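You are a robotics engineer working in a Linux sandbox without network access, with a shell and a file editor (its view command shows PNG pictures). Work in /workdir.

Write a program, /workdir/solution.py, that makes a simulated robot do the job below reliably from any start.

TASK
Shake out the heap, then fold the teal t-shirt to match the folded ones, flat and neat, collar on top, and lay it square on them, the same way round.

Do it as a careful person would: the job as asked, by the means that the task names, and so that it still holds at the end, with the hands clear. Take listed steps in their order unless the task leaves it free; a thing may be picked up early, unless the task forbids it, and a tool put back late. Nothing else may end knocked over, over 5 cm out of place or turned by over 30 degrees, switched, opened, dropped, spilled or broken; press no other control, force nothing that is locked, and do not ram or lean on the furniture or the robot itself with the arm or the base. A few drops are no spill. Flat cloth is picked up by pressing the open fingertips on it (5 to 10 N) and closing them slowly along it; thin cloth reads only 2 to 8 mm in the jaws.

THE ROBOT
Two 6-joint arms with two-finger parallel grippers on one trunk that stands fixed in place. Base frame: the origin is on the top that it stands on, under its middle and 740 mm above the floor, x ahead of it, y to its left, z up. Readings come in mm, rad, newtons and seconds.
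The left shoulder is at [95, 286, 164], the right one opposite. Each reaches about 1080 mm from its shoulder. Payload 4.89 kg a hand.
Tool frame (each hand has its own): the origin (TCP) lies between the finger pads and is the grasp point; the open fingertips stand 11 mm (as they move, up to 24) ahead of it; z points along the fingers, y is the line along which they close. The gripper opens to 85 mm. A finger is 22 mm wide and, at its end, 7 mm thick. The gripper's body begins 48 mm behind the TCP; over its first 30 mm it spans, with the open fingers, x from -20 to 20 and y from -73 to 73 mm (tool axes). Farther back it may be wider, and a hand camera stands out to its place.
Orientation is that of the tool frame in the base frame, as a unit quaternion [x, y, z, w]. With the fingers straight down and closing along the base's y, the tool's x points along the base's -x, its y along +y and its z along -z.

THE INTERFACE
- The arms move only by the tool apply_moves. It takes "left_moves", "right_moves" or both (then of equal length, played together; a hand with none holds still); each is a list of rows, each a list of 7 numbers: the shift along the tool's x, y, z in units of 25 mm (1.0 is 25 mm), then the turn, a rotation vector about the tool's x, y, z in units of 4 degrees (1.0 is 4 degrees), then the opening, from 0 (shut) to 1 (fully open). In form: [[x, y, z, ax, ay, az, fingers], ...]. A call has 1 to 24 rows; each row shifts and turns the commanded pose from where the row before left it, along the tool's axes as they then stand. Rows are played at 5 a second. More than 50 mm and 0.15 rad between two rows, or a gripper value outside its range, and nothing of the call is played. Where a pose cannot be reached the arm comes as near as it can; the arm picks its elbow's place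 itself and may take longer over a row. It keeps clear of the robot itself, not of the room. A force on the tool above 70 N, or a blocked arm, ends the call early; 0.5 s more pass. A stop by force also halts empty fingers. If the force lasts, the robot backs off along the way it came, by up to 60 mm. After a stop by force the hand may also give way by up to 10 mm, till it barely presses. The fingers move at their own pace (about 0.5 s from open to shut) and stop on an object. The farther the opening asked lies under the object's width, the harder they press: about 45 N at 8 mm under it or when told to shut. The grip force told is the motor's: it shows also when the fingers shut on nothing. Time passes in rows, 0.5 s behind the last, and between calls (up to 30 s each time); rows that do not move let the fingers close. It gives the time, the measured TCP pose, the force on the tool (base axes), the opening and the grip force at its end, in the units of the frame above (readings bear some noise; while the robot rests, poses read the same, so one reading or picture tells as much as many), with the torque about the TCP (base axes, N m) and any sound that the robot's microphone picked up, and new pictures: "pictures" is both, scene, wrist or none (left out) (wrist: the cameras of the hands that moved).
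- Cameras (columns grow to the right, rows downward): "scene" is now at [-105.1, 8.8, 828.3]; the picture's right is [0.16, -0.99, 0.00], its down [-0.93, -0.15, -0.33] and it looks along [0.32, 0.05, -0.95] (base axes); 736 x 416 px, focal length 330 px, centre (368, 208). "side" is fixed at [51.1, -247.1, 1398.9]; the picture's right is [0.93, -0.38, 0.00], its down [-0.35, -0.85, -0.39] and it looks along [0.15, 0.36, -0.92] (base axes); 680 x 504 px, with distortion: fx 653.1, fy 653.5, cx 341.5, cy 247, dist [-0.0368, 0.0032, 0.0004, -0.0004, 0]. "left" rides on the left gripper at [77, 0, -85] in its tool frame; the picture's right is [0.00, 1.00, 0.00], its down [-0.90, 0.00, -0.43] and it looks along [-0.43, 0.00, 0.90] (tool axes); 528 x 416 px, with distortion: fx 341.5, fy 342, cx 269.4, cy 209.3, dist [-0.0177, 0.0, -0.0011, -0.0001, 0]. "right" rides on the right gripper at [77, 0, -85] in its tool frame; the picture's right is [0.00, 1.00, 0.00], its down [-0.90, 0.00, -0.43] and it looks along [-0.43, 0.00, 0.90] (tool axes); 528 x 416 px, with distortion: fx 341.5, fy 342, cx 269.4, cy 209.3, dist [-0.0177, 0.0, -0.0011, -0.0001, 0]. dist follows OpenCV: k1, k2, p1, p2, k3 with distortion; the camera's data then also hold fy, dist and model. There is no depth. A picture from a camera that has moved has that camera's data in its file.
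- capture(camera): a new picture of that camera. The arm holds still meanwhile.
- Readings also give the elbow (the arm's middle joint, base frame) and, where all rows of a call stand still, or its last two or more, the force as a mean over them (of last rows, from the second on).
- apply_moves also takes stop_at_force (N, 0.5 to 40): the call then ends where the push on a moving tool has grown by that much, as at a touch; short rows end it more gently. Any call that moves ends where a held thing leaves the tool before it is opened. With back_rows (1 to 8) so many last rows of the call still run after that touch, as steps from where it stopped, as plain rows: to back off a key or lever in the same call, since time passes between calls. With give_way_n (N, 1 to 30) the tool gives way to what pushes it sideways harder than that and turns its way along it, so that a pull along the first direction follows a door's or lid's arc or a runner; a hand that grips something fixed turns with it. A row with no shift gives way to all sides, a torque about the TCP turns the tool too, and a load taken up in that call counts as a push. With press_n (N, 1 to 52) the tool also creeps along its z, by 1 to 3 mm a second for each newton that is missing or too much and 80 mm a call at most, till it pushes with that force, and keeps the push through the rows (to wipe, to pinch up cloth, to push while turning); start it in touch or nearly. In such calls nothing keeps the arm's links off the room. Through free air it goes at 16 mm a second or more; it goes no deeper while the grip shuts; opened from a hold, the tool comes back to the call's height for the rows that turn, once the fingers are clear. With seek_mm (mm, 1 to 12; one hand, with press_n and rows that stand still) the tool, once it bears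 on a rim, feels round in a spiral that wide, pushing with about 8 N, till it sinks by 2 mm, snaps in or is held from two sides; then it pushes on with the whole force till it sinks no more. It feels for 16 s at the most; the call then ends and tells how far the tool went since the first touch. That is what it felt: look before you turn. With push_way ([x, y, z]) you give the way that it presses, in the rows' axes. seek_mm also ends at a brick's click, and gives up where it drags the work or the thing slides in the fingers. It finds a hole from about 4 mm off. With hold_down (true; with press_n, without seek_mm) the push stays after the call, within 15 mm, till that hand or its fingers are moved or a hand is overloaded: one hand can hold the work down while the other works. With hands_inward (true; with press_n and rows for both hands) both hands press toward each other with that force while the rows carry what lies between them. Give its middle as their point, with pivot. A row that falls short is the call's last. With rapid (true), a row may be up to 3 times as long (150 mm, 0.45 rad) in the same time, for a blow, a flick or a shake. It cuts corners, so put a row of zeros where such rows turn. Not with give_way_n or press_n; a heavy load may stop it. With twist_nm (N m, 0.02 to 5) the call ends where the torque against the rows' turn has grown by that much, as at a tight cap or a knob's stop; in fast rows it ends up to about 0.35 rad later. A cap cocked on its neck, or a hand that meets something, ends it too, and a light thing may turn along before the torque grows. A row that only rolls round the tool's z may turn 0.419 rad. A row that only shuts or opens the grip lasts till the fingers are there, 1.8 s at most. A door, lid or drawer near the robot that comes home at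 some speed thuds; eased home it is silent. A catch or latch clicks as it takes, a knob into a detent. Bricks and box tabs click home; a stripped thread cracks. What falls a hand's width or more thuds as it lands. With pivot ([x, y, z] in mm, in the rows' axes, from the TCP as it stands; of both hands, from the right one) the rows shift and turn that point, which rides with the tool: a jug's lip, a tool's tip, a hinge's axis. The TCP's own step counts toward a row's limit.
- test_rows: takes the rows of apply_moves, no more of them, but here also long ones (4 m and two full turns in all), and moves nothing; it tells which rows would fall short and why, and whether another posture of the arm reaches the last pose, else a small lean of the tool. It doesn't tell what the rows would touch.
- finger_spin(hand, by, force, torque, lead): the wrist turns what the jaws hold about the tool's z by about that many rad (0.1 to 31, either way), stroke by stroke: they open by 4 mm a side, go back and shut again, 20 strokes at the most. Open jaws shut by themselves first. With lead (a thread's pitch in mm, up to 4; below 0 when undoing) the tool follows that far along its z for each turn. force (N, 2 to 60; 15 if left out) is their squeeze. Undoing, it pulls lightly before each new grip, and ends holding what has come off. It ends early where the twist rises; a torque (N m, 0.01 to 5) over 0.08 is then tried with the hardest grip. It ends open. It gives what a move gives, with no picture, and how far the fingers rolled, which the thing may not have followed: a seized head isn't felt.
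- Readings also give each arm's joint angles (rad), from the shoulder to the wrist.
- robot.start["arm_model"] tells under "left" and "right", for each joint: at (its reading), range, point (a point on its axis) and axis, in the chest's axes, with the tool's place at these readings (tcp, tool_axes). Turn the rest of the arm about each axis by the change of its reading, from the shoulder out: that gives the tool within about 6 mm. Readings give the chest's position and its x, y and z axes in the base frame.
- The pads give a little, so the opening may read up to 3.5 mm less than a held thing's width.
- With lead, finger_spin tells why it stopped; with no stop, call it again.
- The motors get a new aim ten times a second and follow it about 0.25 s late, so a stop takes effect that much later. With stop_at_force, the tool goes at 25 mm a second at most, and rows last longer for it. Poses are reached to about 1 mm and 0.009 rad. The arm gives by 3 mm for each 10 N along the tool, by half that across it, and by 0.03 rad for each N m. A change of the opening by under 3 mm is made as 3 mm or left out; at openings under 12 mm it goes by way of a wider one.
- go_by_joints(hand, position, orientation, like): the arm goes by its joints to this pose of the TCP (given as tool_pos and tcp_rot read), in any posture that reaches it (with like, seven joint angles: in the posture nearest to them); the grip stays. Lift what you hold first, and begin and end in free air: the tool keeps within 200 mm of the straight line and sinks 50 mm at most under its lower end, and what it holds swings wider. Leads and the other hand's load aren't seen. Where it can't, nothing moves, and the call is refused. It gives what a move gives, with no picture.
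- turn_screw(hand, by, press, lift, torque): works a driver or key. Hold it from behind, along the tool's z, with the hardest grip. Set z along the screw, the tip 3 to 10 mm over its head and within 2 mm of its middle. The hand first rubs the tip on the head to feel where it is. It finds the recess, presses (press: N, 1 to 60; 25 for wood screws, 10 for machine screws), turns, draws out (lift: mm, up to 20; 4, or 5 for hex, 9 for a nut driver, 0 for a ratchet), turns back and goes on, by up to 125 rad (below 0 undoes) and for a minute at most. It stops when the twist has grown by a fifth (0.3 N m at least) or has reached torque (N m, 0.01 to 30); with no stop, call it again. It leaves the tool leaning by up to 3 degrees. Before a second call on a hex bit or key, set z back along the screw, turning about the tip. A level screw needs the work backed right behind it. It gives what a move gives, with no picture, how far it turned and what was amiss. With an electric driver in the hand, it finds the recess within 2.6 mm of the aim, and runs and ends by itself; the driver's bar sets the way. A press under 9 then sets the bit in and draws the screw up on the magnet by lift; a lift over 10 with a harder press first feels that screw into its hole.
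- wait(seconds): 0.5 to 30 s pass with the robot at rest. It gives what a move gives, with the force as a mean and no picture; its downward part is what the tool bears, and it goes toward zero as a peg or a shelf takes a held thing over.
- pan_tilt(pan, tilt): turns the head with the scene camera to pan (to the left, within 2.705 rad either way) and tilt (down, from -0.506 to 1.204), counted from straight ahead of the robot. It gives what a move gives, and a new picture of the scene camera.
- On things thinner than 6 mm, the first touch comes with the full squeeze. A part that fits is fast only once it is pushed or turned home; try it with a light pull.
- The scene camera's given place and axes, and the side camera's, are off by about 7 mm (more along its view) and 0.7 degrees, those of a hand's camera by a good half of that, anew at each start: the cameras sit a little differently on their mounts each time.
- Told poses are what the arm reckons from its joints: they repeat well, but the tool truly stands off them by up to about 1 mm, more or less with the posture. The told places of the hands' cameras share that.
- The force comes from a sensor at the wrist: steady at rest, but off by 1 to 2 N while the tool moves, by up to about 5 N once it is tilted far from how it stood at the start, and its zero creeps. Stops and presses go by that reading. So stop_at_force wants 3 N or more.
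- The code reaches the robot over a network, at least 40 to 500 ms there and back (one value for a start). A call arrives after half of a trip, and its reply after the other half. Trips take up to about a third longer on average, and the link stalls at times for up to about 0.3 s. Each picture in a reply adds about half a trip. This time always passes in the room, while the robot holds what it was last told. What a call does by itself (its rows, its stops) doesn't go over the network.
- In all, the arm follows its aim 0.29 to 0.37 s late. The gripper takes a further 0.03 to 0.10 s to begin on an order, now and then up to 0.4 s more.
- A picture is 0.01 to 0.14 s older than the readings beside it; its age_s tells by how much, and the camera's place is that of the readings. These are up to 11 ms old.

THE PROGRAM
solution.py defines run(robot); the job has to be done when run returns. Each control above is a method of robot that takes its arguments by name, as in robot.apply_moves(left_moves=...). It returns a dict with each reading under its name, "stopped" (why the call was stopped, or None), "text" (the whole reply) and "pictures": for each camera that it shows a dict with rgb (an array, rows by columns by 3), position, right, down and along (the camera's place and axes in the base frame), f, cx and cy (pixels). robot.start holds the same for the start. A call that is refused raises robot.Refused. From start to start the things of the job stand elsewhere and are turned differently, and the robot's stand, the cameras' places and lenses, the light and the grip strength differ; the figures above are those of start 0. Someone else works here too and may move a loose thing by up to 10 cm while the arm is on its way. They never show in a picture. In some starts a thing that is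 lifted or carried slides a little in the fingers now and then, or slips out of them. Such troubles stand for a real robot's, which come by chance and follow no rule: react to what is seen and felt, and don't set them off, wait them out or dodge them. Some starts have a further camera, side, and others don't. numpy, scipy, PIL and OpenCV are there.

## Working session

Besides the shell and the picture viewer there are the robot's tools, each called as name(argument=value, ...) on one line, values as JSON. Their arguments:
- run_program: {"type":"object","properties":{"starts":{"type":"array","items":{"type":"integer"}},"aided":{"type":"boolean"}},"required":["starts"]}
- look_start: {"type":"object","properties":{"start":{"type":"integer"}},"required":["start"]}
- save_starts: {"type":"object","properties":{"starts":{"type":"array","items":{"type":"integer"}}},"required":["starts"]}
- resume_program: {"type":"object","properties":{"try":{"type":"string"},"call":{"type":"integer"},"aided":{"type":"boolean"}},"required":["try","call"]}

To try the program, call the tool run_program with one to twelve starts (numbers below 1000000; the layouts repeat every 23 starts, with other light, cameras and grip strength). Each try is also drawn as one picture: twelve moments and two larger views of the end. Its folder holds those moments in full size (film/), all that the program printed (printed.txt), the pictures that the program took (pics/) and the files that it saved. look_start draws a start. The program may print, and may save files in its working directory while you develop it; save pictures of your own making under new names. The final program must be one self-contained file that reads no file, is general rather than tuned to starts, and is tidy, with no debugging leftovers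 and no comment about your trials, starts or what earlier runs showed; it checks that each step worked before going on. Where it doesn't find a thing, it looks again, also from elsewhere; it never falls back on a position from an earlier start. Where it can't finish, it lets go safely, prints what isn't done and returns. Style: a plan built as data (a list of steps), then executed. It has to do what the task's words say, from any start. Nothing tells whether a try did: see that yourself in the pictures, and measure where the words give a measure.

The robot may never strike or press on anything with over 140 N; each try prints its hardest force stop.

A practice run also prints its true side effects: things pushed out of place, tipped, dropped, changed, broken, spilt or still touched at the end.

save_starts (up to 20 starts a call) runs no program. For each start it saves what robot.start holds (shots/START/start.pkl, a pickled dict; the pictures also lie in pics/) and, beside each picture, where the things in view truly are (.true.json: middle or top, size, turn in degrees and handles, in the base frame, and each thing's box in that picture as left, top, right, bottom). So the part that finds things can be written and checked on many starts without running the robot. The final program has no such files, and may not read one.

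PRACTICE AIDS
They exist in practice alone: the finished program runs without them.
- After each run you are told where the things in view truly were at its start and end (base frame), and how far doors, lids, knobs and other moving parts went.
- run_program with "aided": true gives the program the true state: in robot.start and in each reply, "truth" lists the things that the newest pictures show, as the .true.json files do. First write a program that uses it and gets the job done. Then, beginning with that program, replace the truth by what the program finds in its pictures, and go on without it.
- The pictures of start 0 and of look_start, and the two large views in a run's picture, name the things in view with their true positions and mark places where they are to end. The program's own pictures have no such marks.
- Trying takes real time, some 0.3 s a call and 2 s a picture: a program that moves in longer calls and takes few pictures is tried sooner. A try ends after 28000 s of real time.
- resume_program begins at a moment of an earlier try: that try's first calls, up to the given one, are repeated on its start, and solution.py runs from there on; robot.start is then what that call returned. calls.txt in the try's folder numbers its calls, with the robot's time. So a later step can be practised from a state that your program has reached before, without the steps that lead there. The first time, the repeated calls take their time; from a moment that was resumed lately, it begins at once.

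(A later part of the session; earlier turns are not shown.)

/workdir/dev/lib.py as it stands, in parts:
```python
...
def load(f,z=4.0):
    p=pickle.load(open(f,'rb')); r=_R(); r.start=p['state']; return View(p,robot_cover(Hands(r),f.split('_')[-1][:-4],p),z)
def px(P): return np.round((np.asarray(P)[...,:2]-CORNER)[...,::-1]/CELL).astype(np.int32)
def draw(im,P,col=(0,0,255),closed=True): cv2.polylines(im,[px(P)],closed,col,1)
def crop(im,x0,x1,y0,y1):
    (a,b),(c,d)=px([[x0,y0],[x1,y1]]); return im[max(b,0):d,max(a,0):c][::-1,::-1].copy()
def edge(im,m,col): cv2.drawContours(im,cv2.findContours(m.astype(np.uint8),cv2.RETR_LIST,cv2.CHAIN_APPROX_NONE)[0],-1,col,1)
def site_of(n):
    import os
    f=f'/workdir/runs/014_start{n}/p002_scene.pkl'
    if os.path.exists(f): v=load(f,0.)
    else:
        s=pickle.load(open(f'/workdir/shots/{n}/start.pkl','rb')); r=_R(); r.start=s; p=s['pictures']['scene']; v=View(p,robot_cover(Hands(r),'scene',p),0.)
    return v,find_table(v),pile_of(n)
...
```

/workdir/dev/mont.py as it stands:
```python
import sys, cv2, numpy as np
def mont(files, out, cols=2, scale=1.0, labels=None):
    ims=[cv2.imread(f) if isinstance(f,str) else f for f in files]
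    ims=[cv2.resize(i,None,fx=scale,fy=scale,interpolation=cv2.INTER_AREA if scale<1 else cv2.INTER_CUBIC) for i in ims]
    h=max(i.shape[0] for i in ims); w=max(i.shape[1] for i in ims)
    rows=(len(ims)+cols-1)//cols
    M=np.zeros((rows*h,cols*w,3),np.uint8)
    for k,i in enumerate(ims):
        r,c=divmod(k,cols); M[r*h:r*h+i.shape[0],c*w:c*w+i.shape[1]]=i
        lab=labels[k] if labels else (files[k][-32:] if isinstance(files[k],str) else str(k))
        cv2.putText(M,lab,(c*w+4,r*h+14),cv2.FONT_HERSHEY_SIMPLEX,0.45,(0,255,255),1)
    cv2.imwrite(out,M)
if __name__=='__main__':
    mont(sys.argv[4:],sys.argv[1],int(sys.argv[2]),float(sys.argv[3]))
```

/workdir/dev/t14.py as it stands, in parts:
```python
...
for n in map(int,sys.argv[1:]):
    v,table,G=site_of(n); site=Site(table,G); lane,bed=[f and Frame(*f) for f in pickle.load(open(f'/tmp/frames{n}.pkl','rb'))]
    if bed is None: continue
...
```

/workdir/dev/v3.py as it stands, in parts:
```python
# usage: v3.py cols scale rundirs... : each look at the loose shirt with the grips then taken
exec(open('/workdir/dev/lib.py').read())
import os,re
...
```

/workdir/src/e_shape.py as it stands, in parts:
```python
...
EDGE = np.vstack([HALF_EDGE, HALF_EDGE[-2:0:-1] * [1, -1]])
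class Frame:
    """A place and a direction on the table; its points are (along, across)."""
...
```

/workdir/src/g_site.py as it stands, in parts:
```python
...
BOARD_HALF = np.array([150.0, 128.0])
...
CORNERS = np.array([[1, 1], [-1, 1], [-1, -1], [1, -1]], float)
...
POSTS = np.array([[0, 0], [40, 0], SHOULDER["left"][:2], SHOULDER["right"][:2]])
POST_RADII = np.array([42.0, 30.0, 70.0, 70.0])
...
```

View /workdir/dev/a.png

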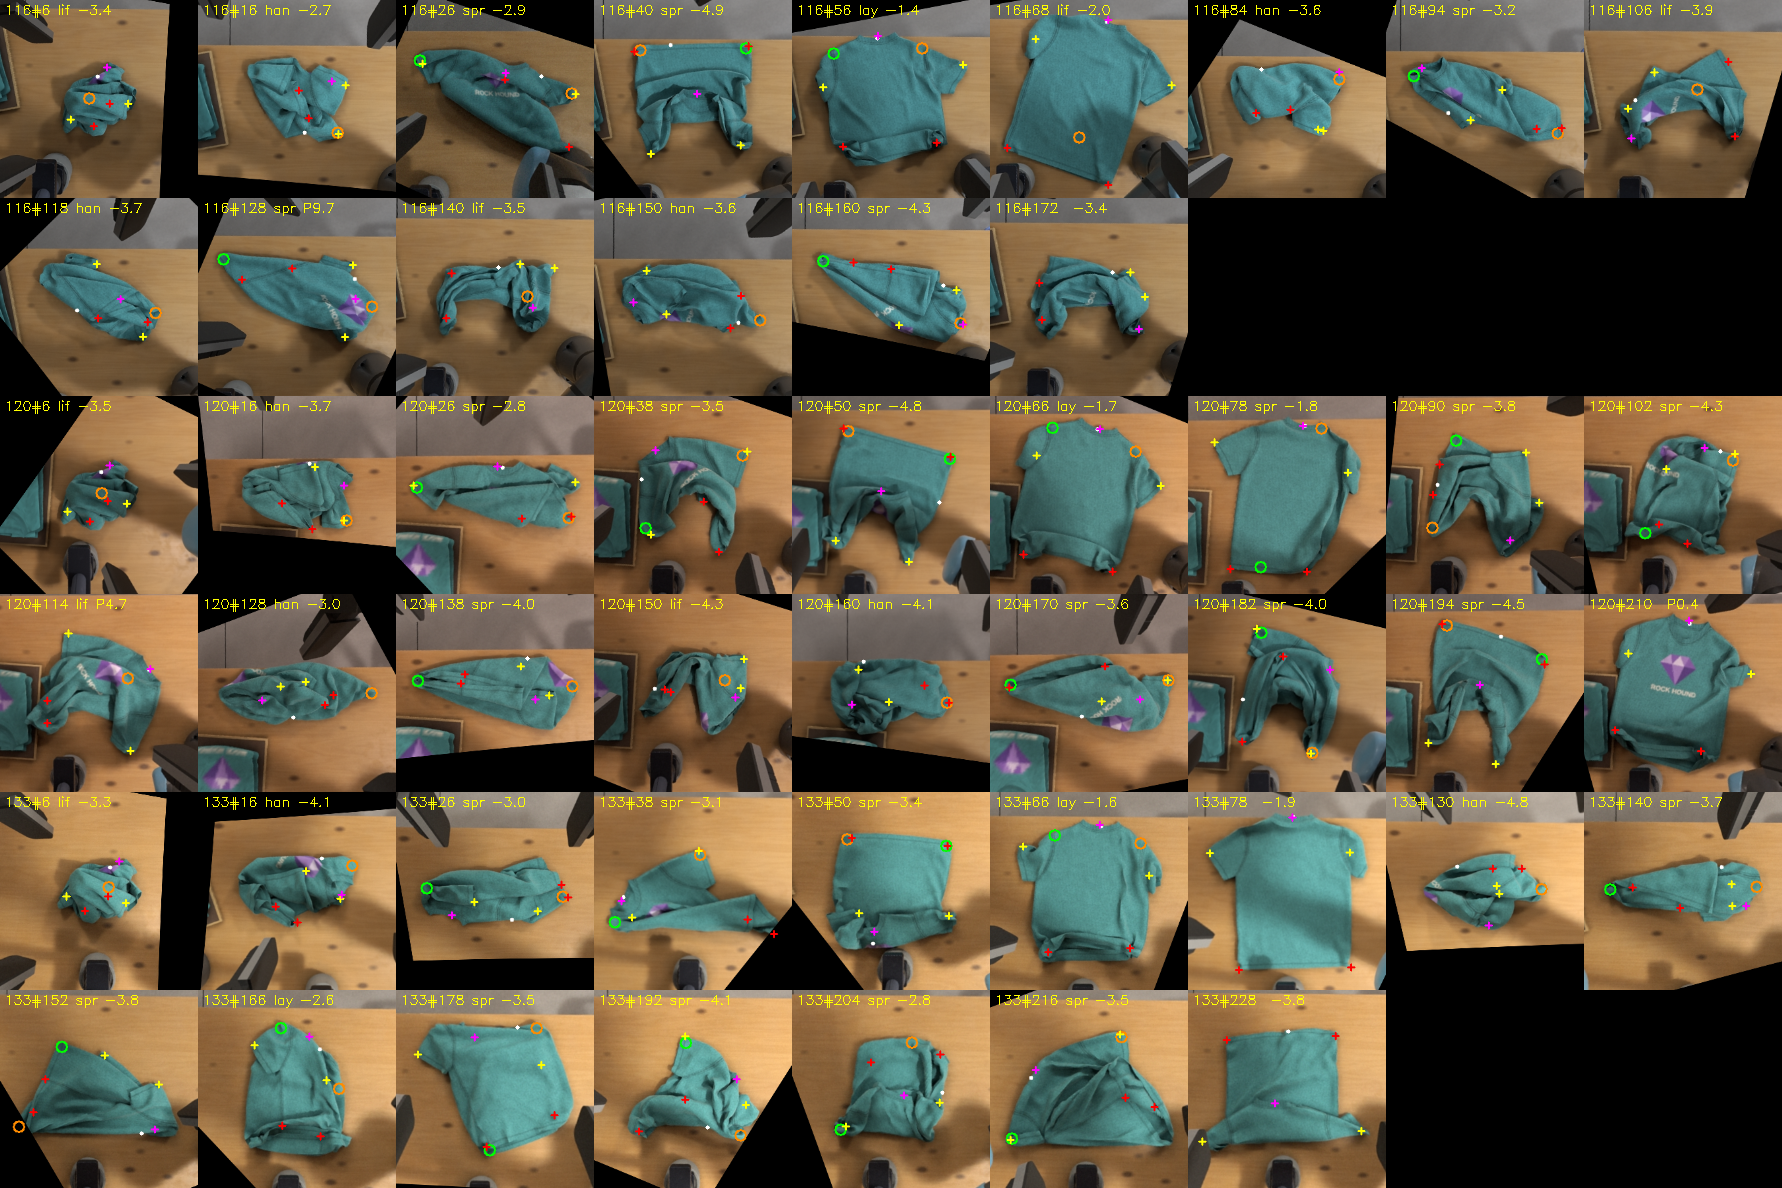

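```bash
cd /workdir && python3 dev/v3.py 9 0.66 022_start115 022_start117 022_start118 && cp dev/a.png dev/o0.png && python3 dev/v3.py 9 0.66 022_start122 022_start123 022_start134 && cp dev/a.png dev/o1.png && python3 dev/v3.py 9 0.66 022_start130 022_start132 022_start124
```

```text
(no output)
```

View /workdir/dev/o0.png

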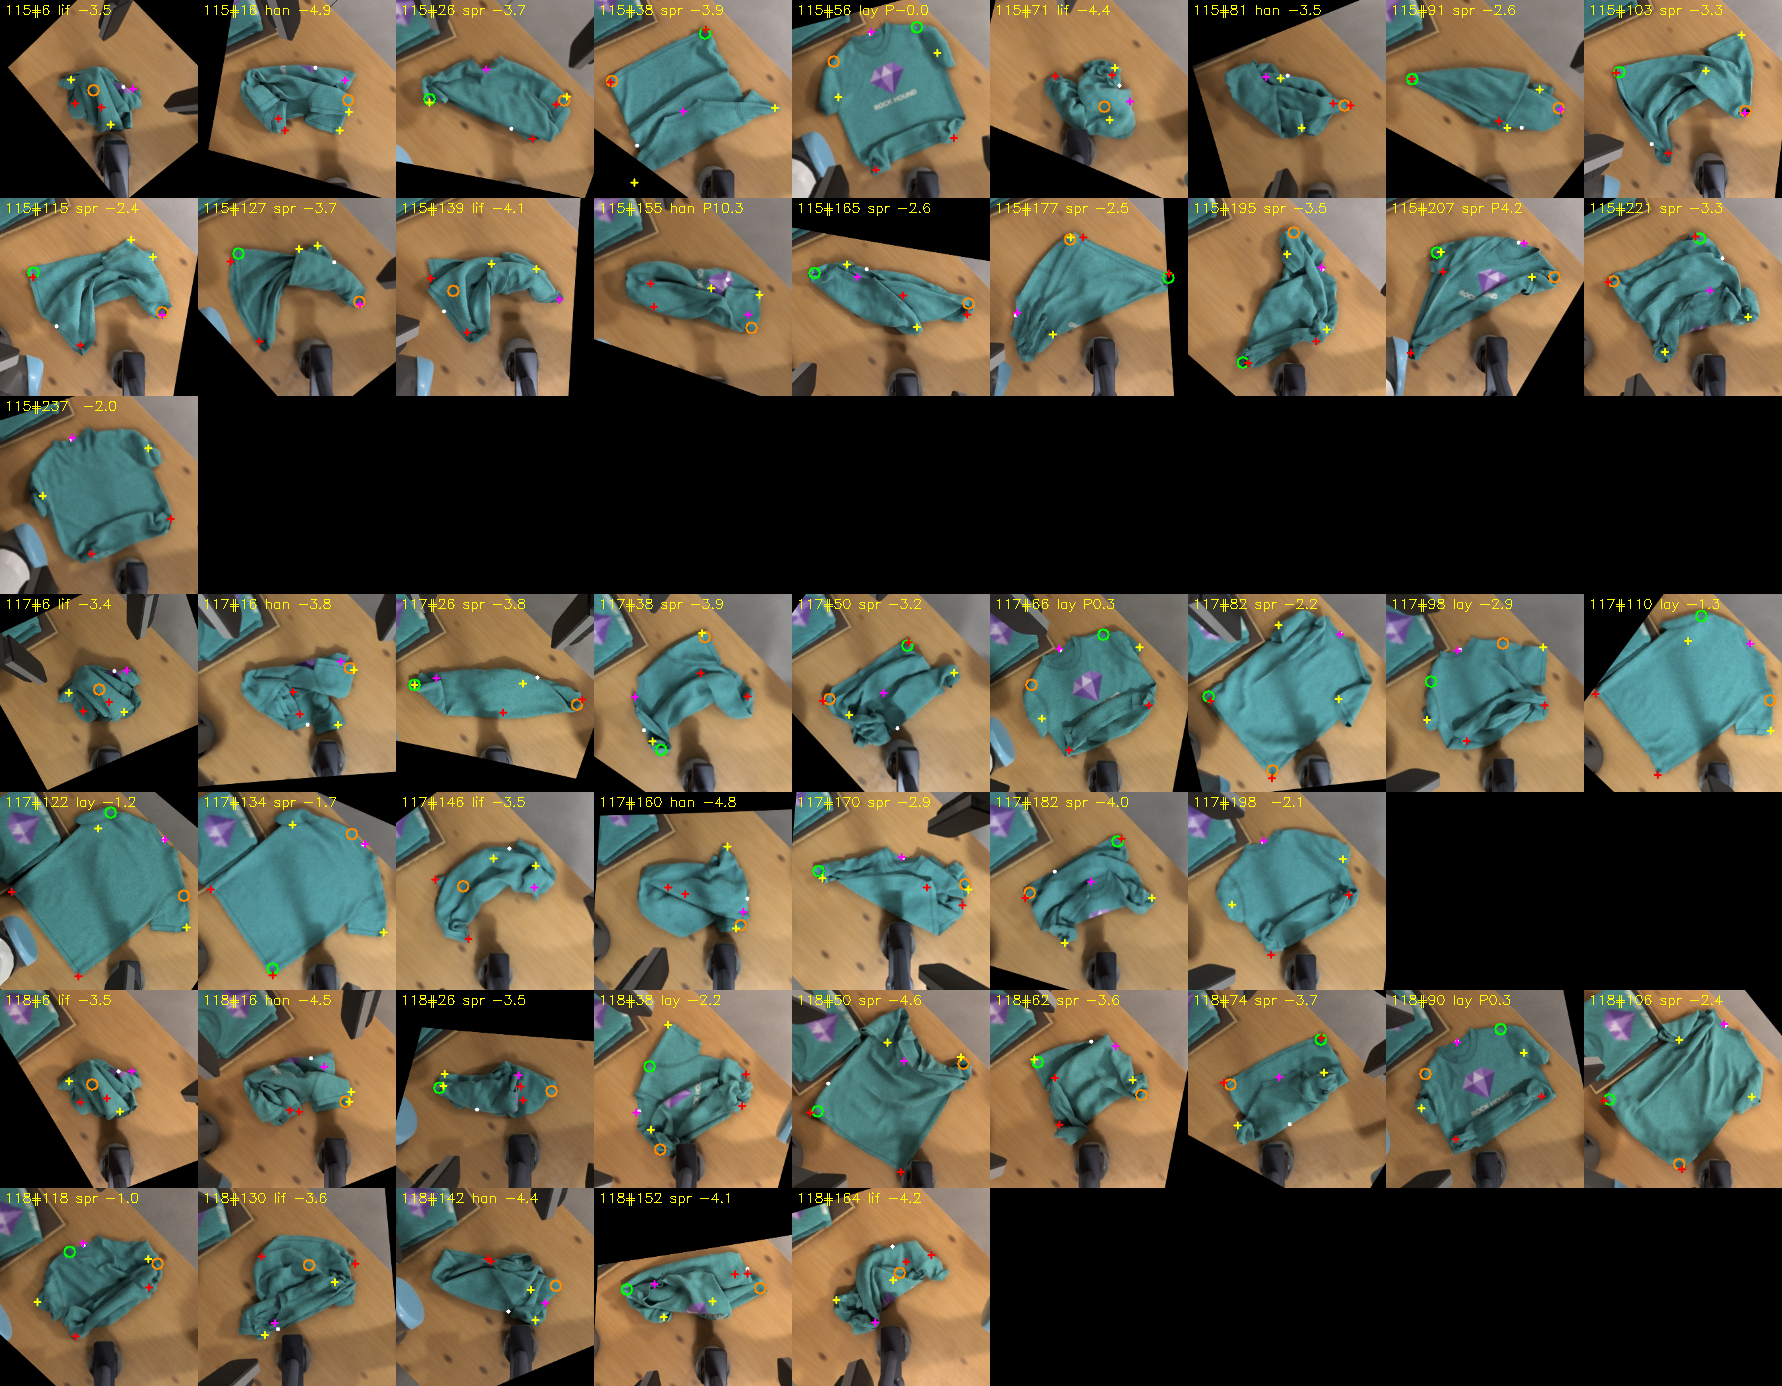

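View /workdir/dev/o1.png

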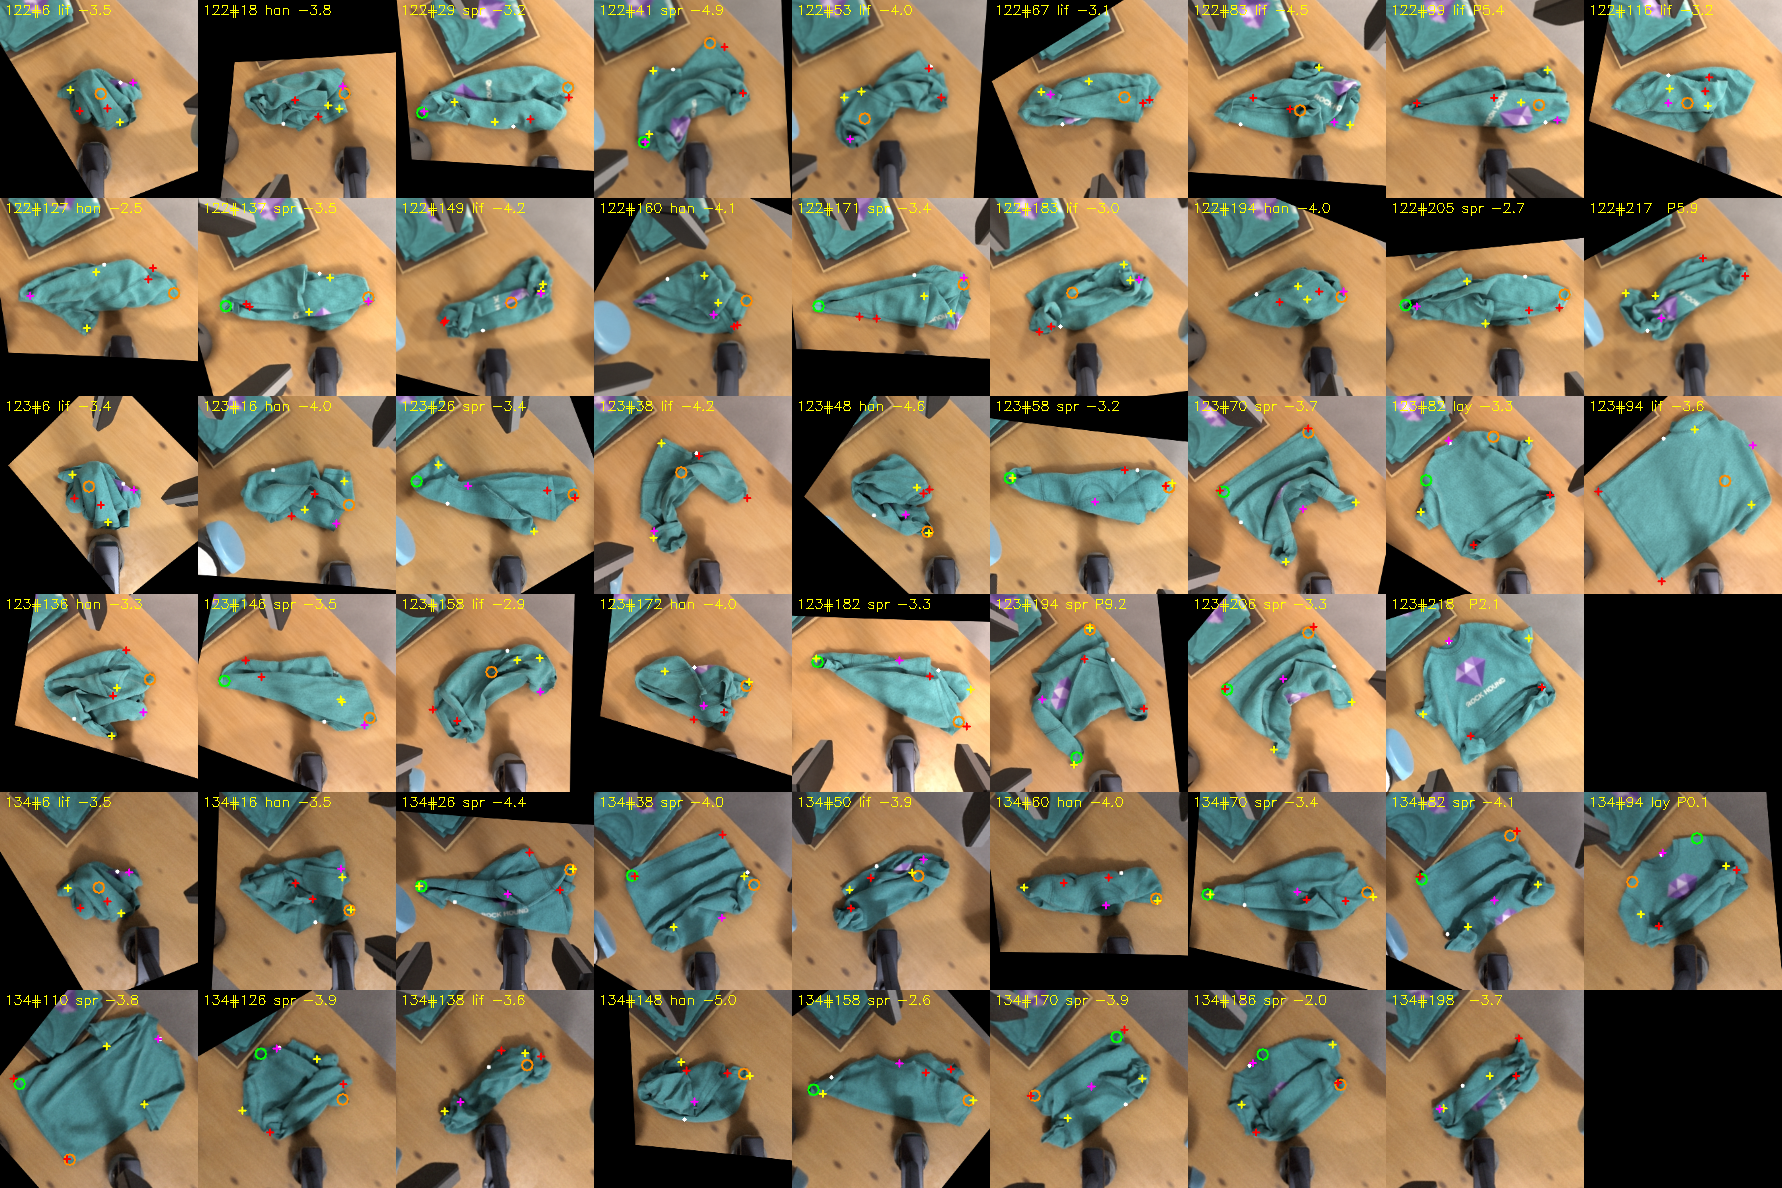

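View /workdir/dev/a.png

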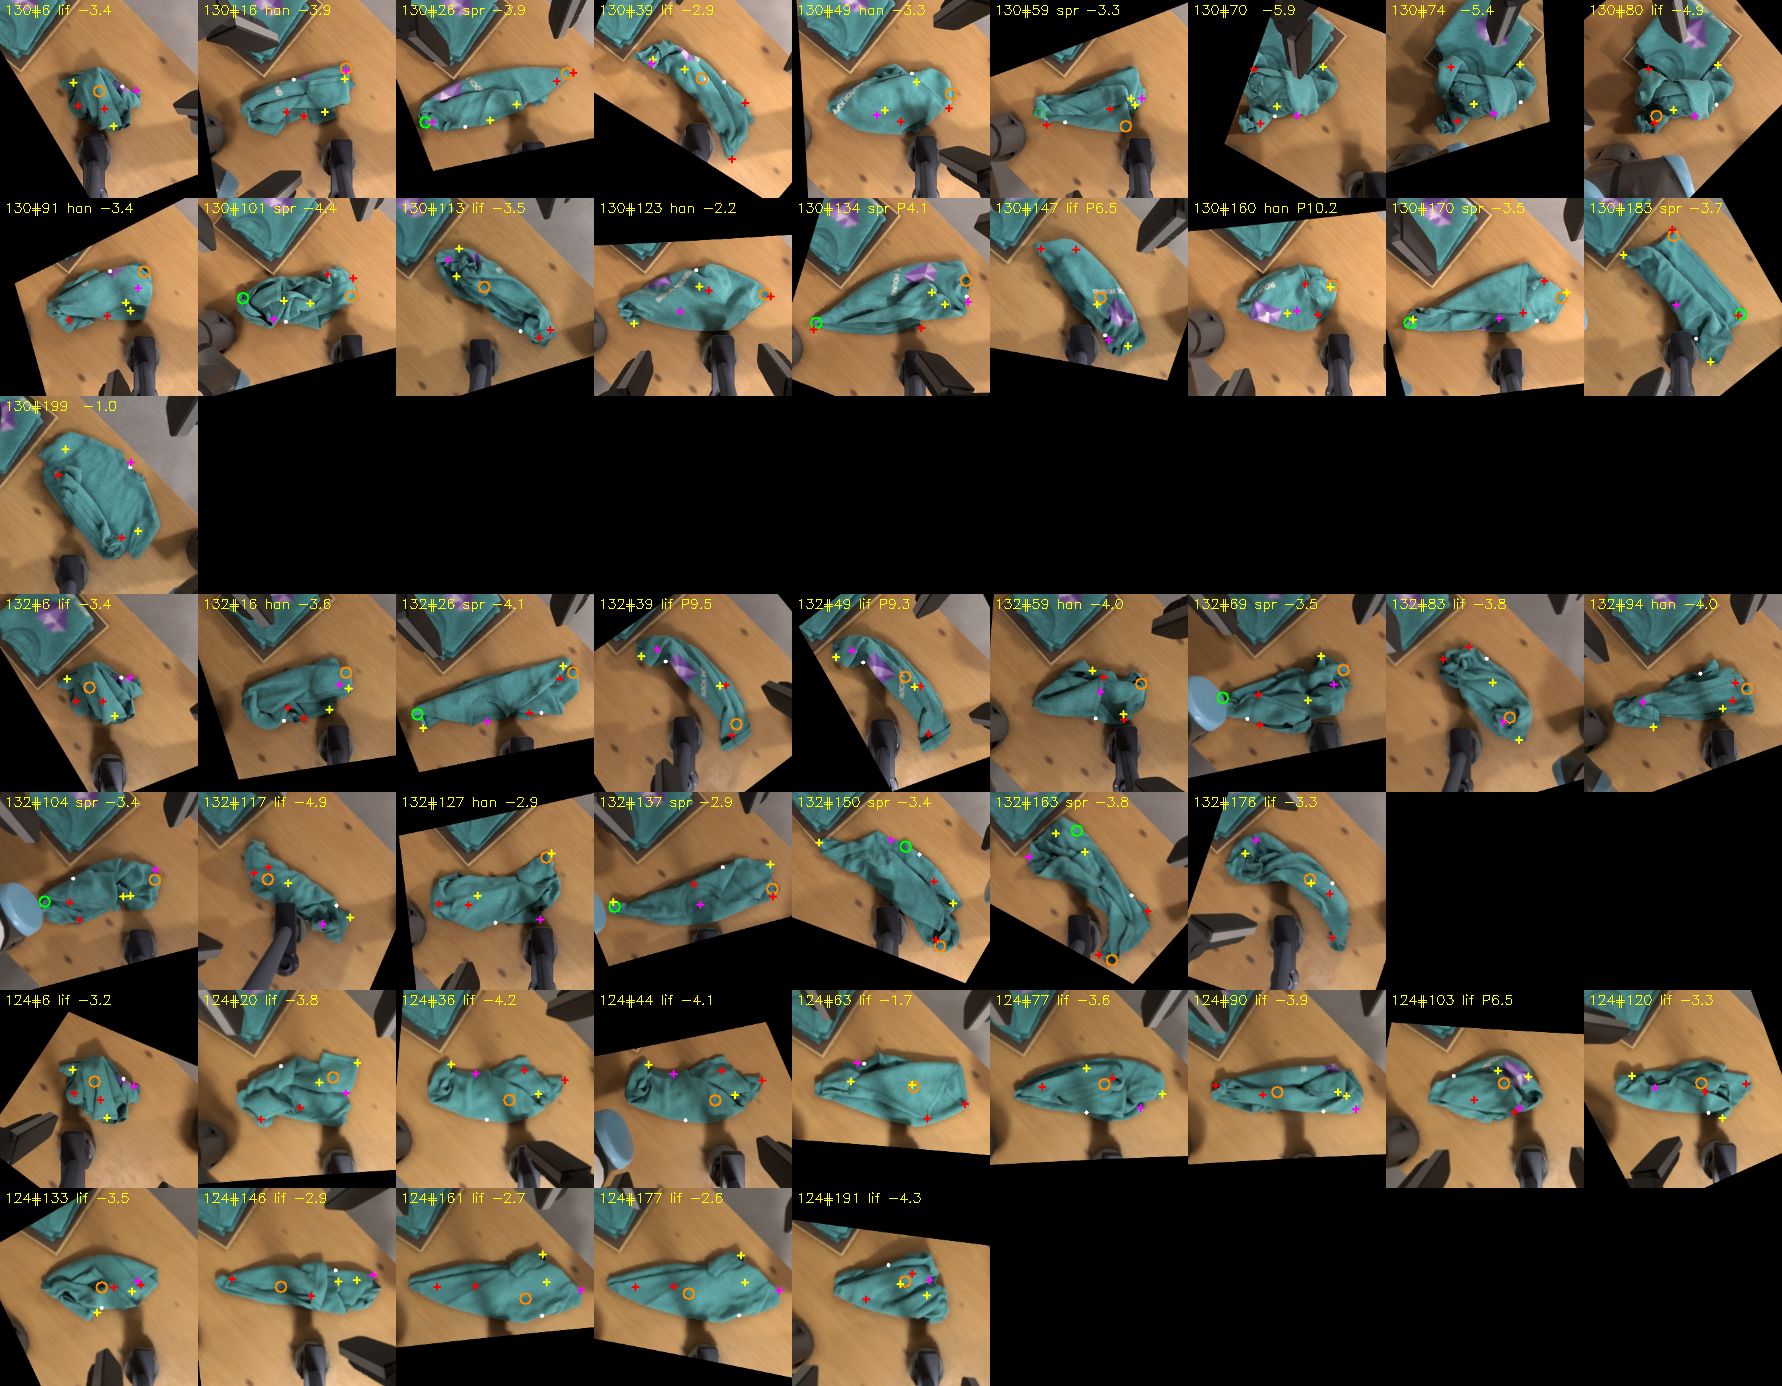

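```bash
cd /workdir && cat dev/planshow.py; cat > /tmp/q20.py <<'E'
exec(open('/workdir/dev/lib.py').read())
ims=[];labs=[]
for n in (0,2,3,7,8,9,10,15,17,19,1,6):
    v,table,G=site_of(n); im=v.rgb[...,::-1].copy(); edge(im,table>0,(255,0,0)); draw(im,G(CORNERS*BOARD_HALF),(0,0,255))
    for p,r in zip(POSTS,POST_RADII): cv2.circle(im,tuple(px(p).tolist()),int(r/2),(0,0,255),1)
    lane,bed=[f and Frame(*f) for f in pickle.load(open(f'/tmp/frames{n}.pkl','rb'))]
    if bed: draw(im,bed(EDGE),(0,255,255))
    ims.append(crop(im,-300,800,-800,800)); labs.append(str(n))
mont(ims,'/workdir/dev/a.png',4,0.6,labs)
E
python3 /tmp/q20.py; grep -n "SHORT\|fell short" runs/022_start124/log.txt | head -12 | cut -c1-420; head -30 /tmp/b10.txt
```

```text
import sys,pickle; sys.path.insert(0,'/workdir/dev')
from mont import mont
d=[pickle.load(open(f'/tmp/plan{n}.pkl','rb')) for n in sys.argv[1:]]
mont([a for a,b in d],'/workdir/dev/a.png',4,0.9,[b for a,b in d])
21:#14 t=50.9 real=301 cpu=21  put<lay_line<lift_heap | r [228, 286, 57] F[1.0, -0.5, -1.0] w34.4 SHORT right hand(row 2: the arm would meet the other arm; short by 35.0 mm and 0.087 rad) Q [-1.47, -0.3, 1.86, 1.57, 1.57, -0.57] [1.06, 0.62, 1.51, 2.2, 1.31, -1.28]
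22:#15 t=52.0 real=305 cpu=21  put<lay_line<lift_heap | r [228, 286, 57] F[0.8, -0.7, -1.2] w34.4 SHORT right hand(row 1: the arm would meet the other arm; short by 35.0 mm and 0.087 rad) Q [-1.47, -0.3, 1.86, 1.57, 1.57, -0.57] [1.06, 0.62, 1.51, 2.2, 1.31, -1.28]
23:!! shake out the heap: an arm fell short
25:#17 t=54.4 real=307 cpu=21  shift<let_go | r [228, 286, 57] F[0.9, -0.2, -1.3] w42.5 SHORT right hand(row 1: the arm would meet the other arm; short by 47.0 mm and 0.0 rad) Q [-1.47, -0.3, 1.86, 1.57, 1.57, -0.57] [1.06, 0.62, 1.51, 2.2, 1.31, -1.28]
26:#18 t=56.3 real=309 cpu=21  travel<look<see<lift_heap | l [231, 771, 309] F[-1.0, 0.1, 0.2] w85.1 | r [251, 274, 72] F[0.7, 0.1, -0.9] w85.1 SHORT left hand (row 1: the arm would meet the other arm; short by 63.0 mm and 0.279 rad) Q [-1.47, -0.3, 1.86, 1.57, 1.57, -0.57] [1.02, 0.58, 1.52, 2.19, 1.32, -1.25]
39:#30 t=85.1 real=481 cpu=21  put<lay_line<lift_heap | r [230, 287, 53] F[0.9, -0.2, -0.4] w33.7 SHORT right hand(row 1: the arm would meet the other arm; short by 4.0 mm and 0.017 rad) Q [-1.47, -0.3, 1.87, 1.56, 1.57, -0.57] [1.06, 0.62, 1.5, 2.19, 1.33, -1.27]
40:#31 t=86.2 real=483 cpu=21  put<lay_line<lift_heap | r [230, 287, 54] F[0.7, -0.3, -0.8] w33.7 SHORT right hand(row 1: the arm would meet the other arm; short by 38.0 mm and 0.105 rad) Q [-1.47, -0.3, 1.87, 1.56, 1.57, -0.57] [1.06, 0.62, 1.5, 2.19, 1.32, -1.27]
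41:!! shake out the heap: an arm fell short
43:#33 t=88.7 real=485 cpu=21  shift<let_go | r [230, 287, 54] F[0.8, -0.3, -0.8] w42.5 SHORT right hand(row 1: the arm would meet the other arm; short by 32.0 mm and 0.0 rad) Q [-1.47, -0.3, 1.87, 1.56, 1.57, -0.57] [1.06, 0.62, 1.5, 2.19, 1.32, -1.27]
44:#34 t=90.6 real=487 cpu=22  travel<look<see<lift_heap | l [236, 768, 307] F[-0.9, -0.2, 0.2] w85.1 | r [233, 284, 63] F[0.8, -0.2, -0.9] w85.1 SHORT left hand (row 1: the arm would meet the other arm; short by 34.0 mm and 0.087 rad) SHORT right hand(row 1: the arm would meet the other arm; short by 75.0 mm and 0.14 rad) Q [-1.45, -0.3, 1.87, 1.57, 1.57, -0.56] [1.05, 0.6, 1.51, 2.2, 1.33, -1.29]
67:#54 t=135.2 real=705 cpu=23  put<lay_line<lift_heap | r [229, 288, 58] F[0.6, -0.6, -0.8] w34.0 SHORT right hand(row 2: the arm would meet the other arm; short by 34.0 mm and 0.087 rad) Q [-1.48, -0.3, 1.87, 1.57, 1.57, -0.58] [1.05, 0.62, 1.51, 2.2, 1.31, -1.28]
68:#55 t=136.3 real=708 cpu=23  put<lay_line<lift_heap | r [229, 287, 60] F[1.1, -0.2, -0.9] w34.0 SHORT right hand(row 1: the arm would meet the other arm; short by 32.0 mm and 0.087 rad) Q [-1.48, -0.3, 1.87, 1.57, 1.57, -0.58] [1.05, 0.61, 1.5, 2.2, 1.31, -1.28]
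6.9  135 [ 102 -104] [100.0, 100.0, 100.0, np.float64(10.4), 100.0]
8.1  135 [144 -62] [100.0, 100.0, 100.0, np.float64(2.8), 100.0]
8.4  135 [132 -80] [100.0, 100.0, 100.0, np.float64(5.3), 100.0]
8.4  135 [120 -92] [100.0, 100.0, 100.0, np.float64(5.5), 100.0]
11.1  140 [150 -50] [100.0, 100.0, 100.0, np.float64(1.8), 100.0]
11.8  155 [162  -8] [100.0, 100.0, 100.0, 100.0, 100.0]
11.9  130 [126 -86] [100.0, 100.0, 100.0, np.float64(5.7), 100.0]
11.9  130 [114 -98] [100.0, 100.0, 100.0, np.float64(8.3), 100.0]
12.1  145 [156 -38] [100.0, 100.0, 100.0, np.float64(3.5), 100.0]
12.4  140 [ 102 -104] [100.0, 100.0, 100.0, np.float64(10.9), 100.0]
12.4  160 [162  -2] [100.0, 100.0, 100.0, 100.0, 100.0]
13.0  150 [162 -20] [100.0, 100.0, 100.0, 100.0, 100.0]
13.2  140 [126 -86] [100.0, 100.0, 100.0, np.float64(6.2), 100.0]
13.5  140 [138 -74] [100.0, 100.0, 100.0, np.float64(4.3), 100.0]
13.9  130 [138 -74] [100.0, 100.0, 100.0, np.float64(5.2), 100.0]
15.2  150 [156 -38] [100.0, 100.0, 100.0, np.float64(3.1), 100.0]
15.3  145 [144 -62] [100.0, 100.0, 100.0, np.float64(3.5), 100.0]
15.9  155 [156 -32] [100.0, 100.0, 100.0, np.float64(4.5), 100.0]
16.4  160 [162 -20] [100.0, 100.0, 100.0, 100.0, 100.0]
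17.2  165 [162  -2] [100.0, 100.0, 100.0, 100.0, 100.0]
17.5  145 [132 -80] [100.0, 100.0, 100.0, np.float64(6.3), 100.0]
17.5  145 [120 -92] [100.0, 100.0, 100.0, np.float64(8.0), 100.0]
17.5  125 [126 -86] [100.0, 100.0, 100.0, np.float64(5.9), 100.0]
18.1  160 [180   4] [100.0, 100.0, np.float64(6.6), 100.0, 100.0]
18.5  155 [180  -8] [100.0, 100.0, np.float64(6.8), 100.0, 100.0]
19.2  165 [162 -20] [100.0, 100.0, 100.0, 100.0, 8.7]
19.7  -85 [   0 -152] [2.6, 100.0, 100.0, 100.0, 1.3]
19.8  -95 [   0 -152] [100.0, 100.0, 100.0, 100.0, 1.4]
20.2  150 [174 -32] [100.0, 100.0, np.float64(7.3), np.float64(2.6), 100.0]
20.6  155 [150 -50] [100.0, 100.0, 100.0, np.float64(5.1), 100.0]
```

View /workdir/dev/a.png

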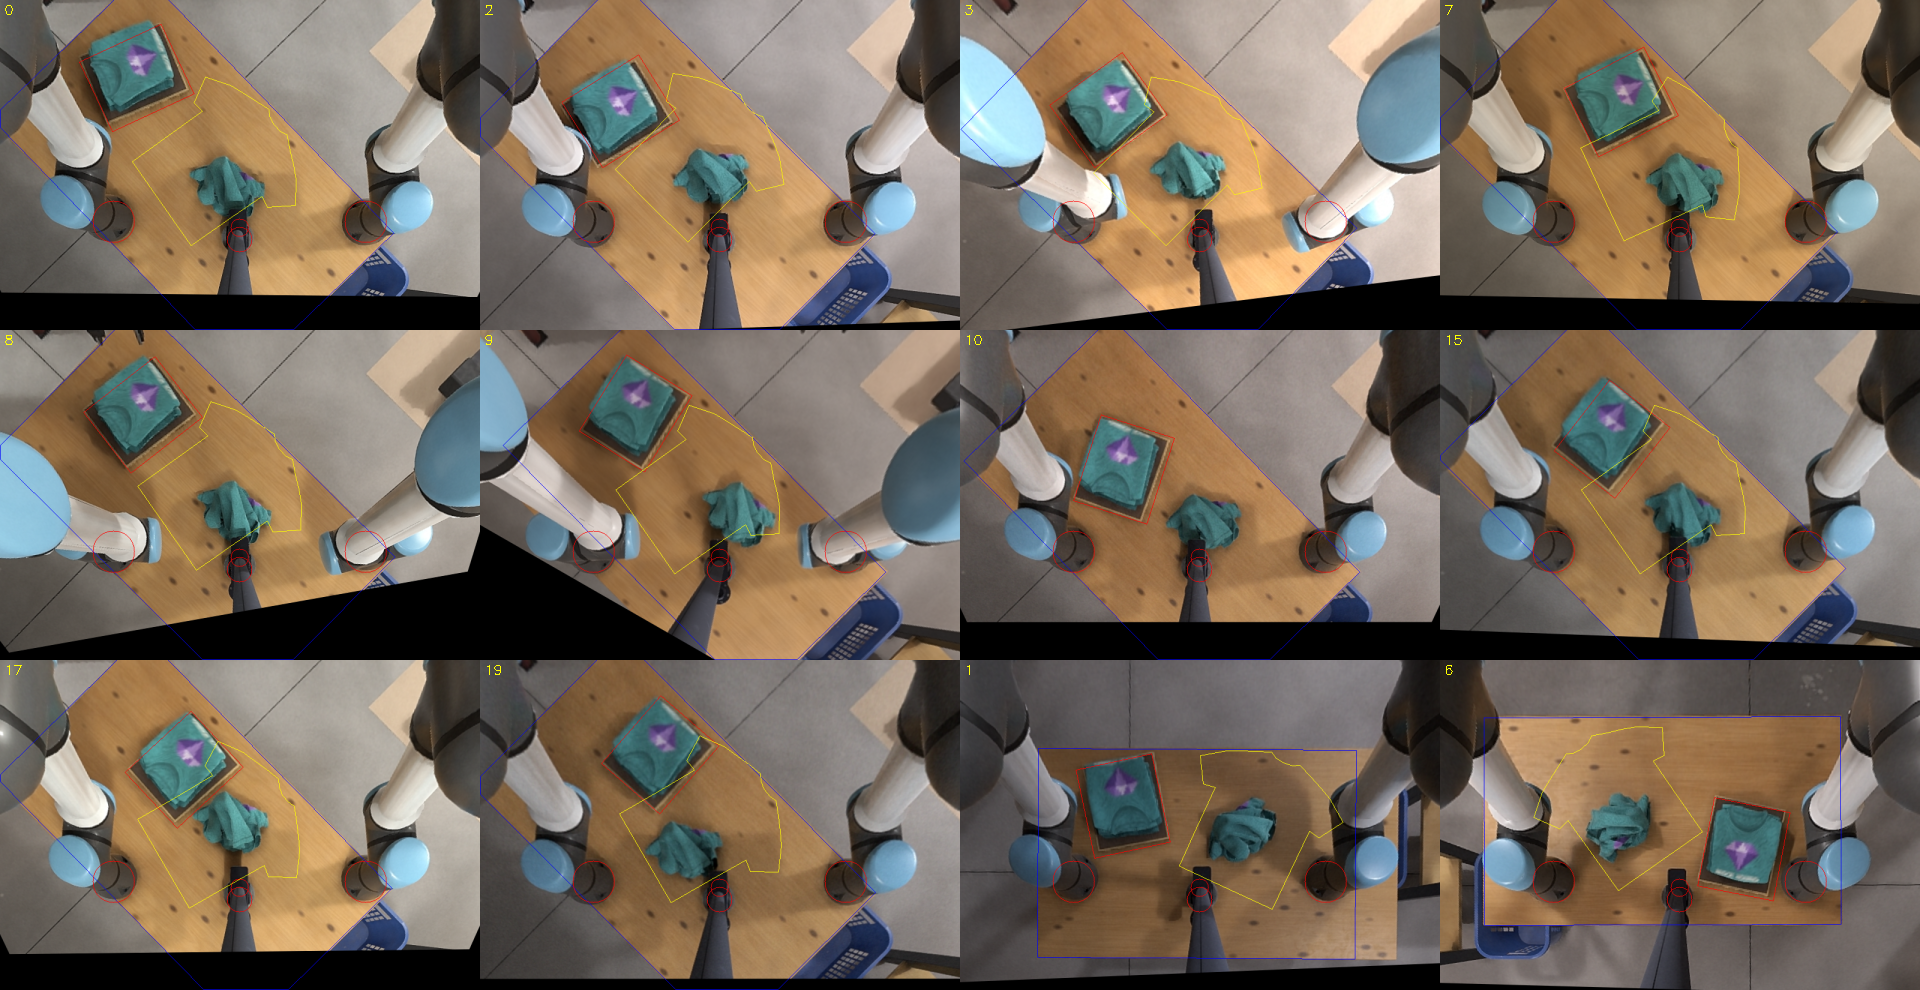

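```bash
cd /workdir && ROW=1 HALF=290 python3 dev/v2.py 5 1.25 'see<(check_flat|fold|stack)|neatness' 022_start133 022_start123 022_start116 022_start117 && grep -v "^#" runs/022_start133/log.txt | grep -v truth | head -40; grep -v "^#" runs/022_start123/log.txt | grep -v truth | sed -n 18,45p
```

```text
     measure_pile ([312.0, 467.0], np.float64(20.4))
     choose_lane (array([300., -20.]), 0)
     choose_bed (array([318., -14.]), 0)
     choose_trail (array([330.,  -8.]), 90)
     find_neck [258.   2.] misfit 3.0 expected False area 61
     find_hem [252. 105.] misfit 16.0 half 170
     plan_lift ([[354.0, 260.0], [329.0, -153.0]], (None, True))
     hang 254
     find_neck [236. 203.] misfit 3.1 expected False area 72
     find_hem [311. 132.] misfit 11.0 half 162
     plan_lift ([[159.0, 231.0], [363.0, -28.0]], (None, True))
     hang 165
     find_neck [64. 79.] misfit 3.4 expected False area 110
     find_hem [392.   6.] misfit 2.9 half 162
     plan_lift ([[360.0, -142.0], [382.0, 157.0]], (['left'], True))
     hang 168
     find_neck [506. -49.] misfit 0.7 expected [511. -20.] area 142
     find_neck [506. -49.] misfit 0.7 expected [511. -20.] area 142
     plan_lift ([[478.0, 87.0], [453.0, -174.0]], (None, True))
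     hang 150
     flatness [4.931, 2.641, 9.706, 0.021, 0.0, 224.733]
     fit_box [303. -14.] 1 size [461. 217.] out 9 in -17
     measure_pile ([307.0, 469.0], np.float64(19.9))
     fit_box [431. -15.] 1 size [228. 223.] out 7 in -8
     fit_box [306. 471.] 17 size [237. 219.] out 15 in -17
     neatness [-118.36, 15.54, -0.09, 10.19, 15.45]
!! check it on the pile: the shirt does not lie neatly on the pile
     find_neck [400. -91.] misfit 3.7 expected False area 56
     find_hem [272.  84.] misfit 17.6 half 170
     plan_lift ([[332.0, 249.0], [338.0, -197.0]], (None, True))
     hang 252
     find_neck [128. 154.] misfit 3.7 expected False area 89
     find_hem [268. 154.] misfit 5.4 half 146
     plan_lift ([[386.0, 86.0], [146.0, 214.0]], (None, True))
     hang 169
     find_neck [419. -83.] misfit 5.3 expected [474. -20.] area 97
     find_neck [419. -83.] misfit 5.3 expected [474. -20.] area 97
     plan_lift ([[480.0, 34.0], [296.0, -145.0]], (None, True))
     hang 176
     flatness [21.527, 11.94, 12.955, 0.021, 0.0, 222.577]
     hang 173
     find_neck [429. 188.] misfit 2.3 expected [437. 177.] area 113
     find_neck [429. 188.] misfit 2.3 expected [437. 177.] area 113
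     plan_lift ([[314.0, 260.0], [448.0, 55.0]], (None, True))
     hang 140
     flatness [3.181, 4.234, 16.982, 0.013, 0.0, 194.66]
     find_neck [427. 131.] misfit 3.6 expected False area 154
     fit_box [260.  50.] -56 size [457. 203.] out 12 in -16
     measure_pile ([518.0, 324.0], np.float64(307.4))
     fit_box [337. -71.] -54 size [211. 209.] out 14 in -18
!! lay it on the pile: the shirt is not folded square
     find_neck [140. -50.] misfit 3.5 expected False area 60
     find_hem [322.  98.] misfit 10.1 half 162
     plan_lift ([[264.0, 253.0], [151.0, -191.0]], (None, True))
     hang 230
     find_neck [368.  -0.] misfit 2.9 expected False area 57
!! spread it out: the shirt is still tangled
     find_neck [ 251. -106.] misfit 3.3 expected False area 59
     find_hem [296.  90.] misfit 16.4 half 170
     plan_lift ([[277.0, 261.0], [94.0, -170.0]], (None, True))
     hang 279
     find_neck [391. -29.] misfit 9.2 expected [283.  -3.] area 75
     find_hem [375. -47.] misfit 8.5 half 162
     plan_lift ([[96.0, 81.0], [484.0, 39.0]], (None, True))
     hang 258
     find_neck [363. -63.] misfit 3.3 expected False area 69
     find_hem [398. 154.] misfit 3.3 half 162
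     plan_lift ([[290.0, 263.0], [463.0, 16.0]], (None, True))
```

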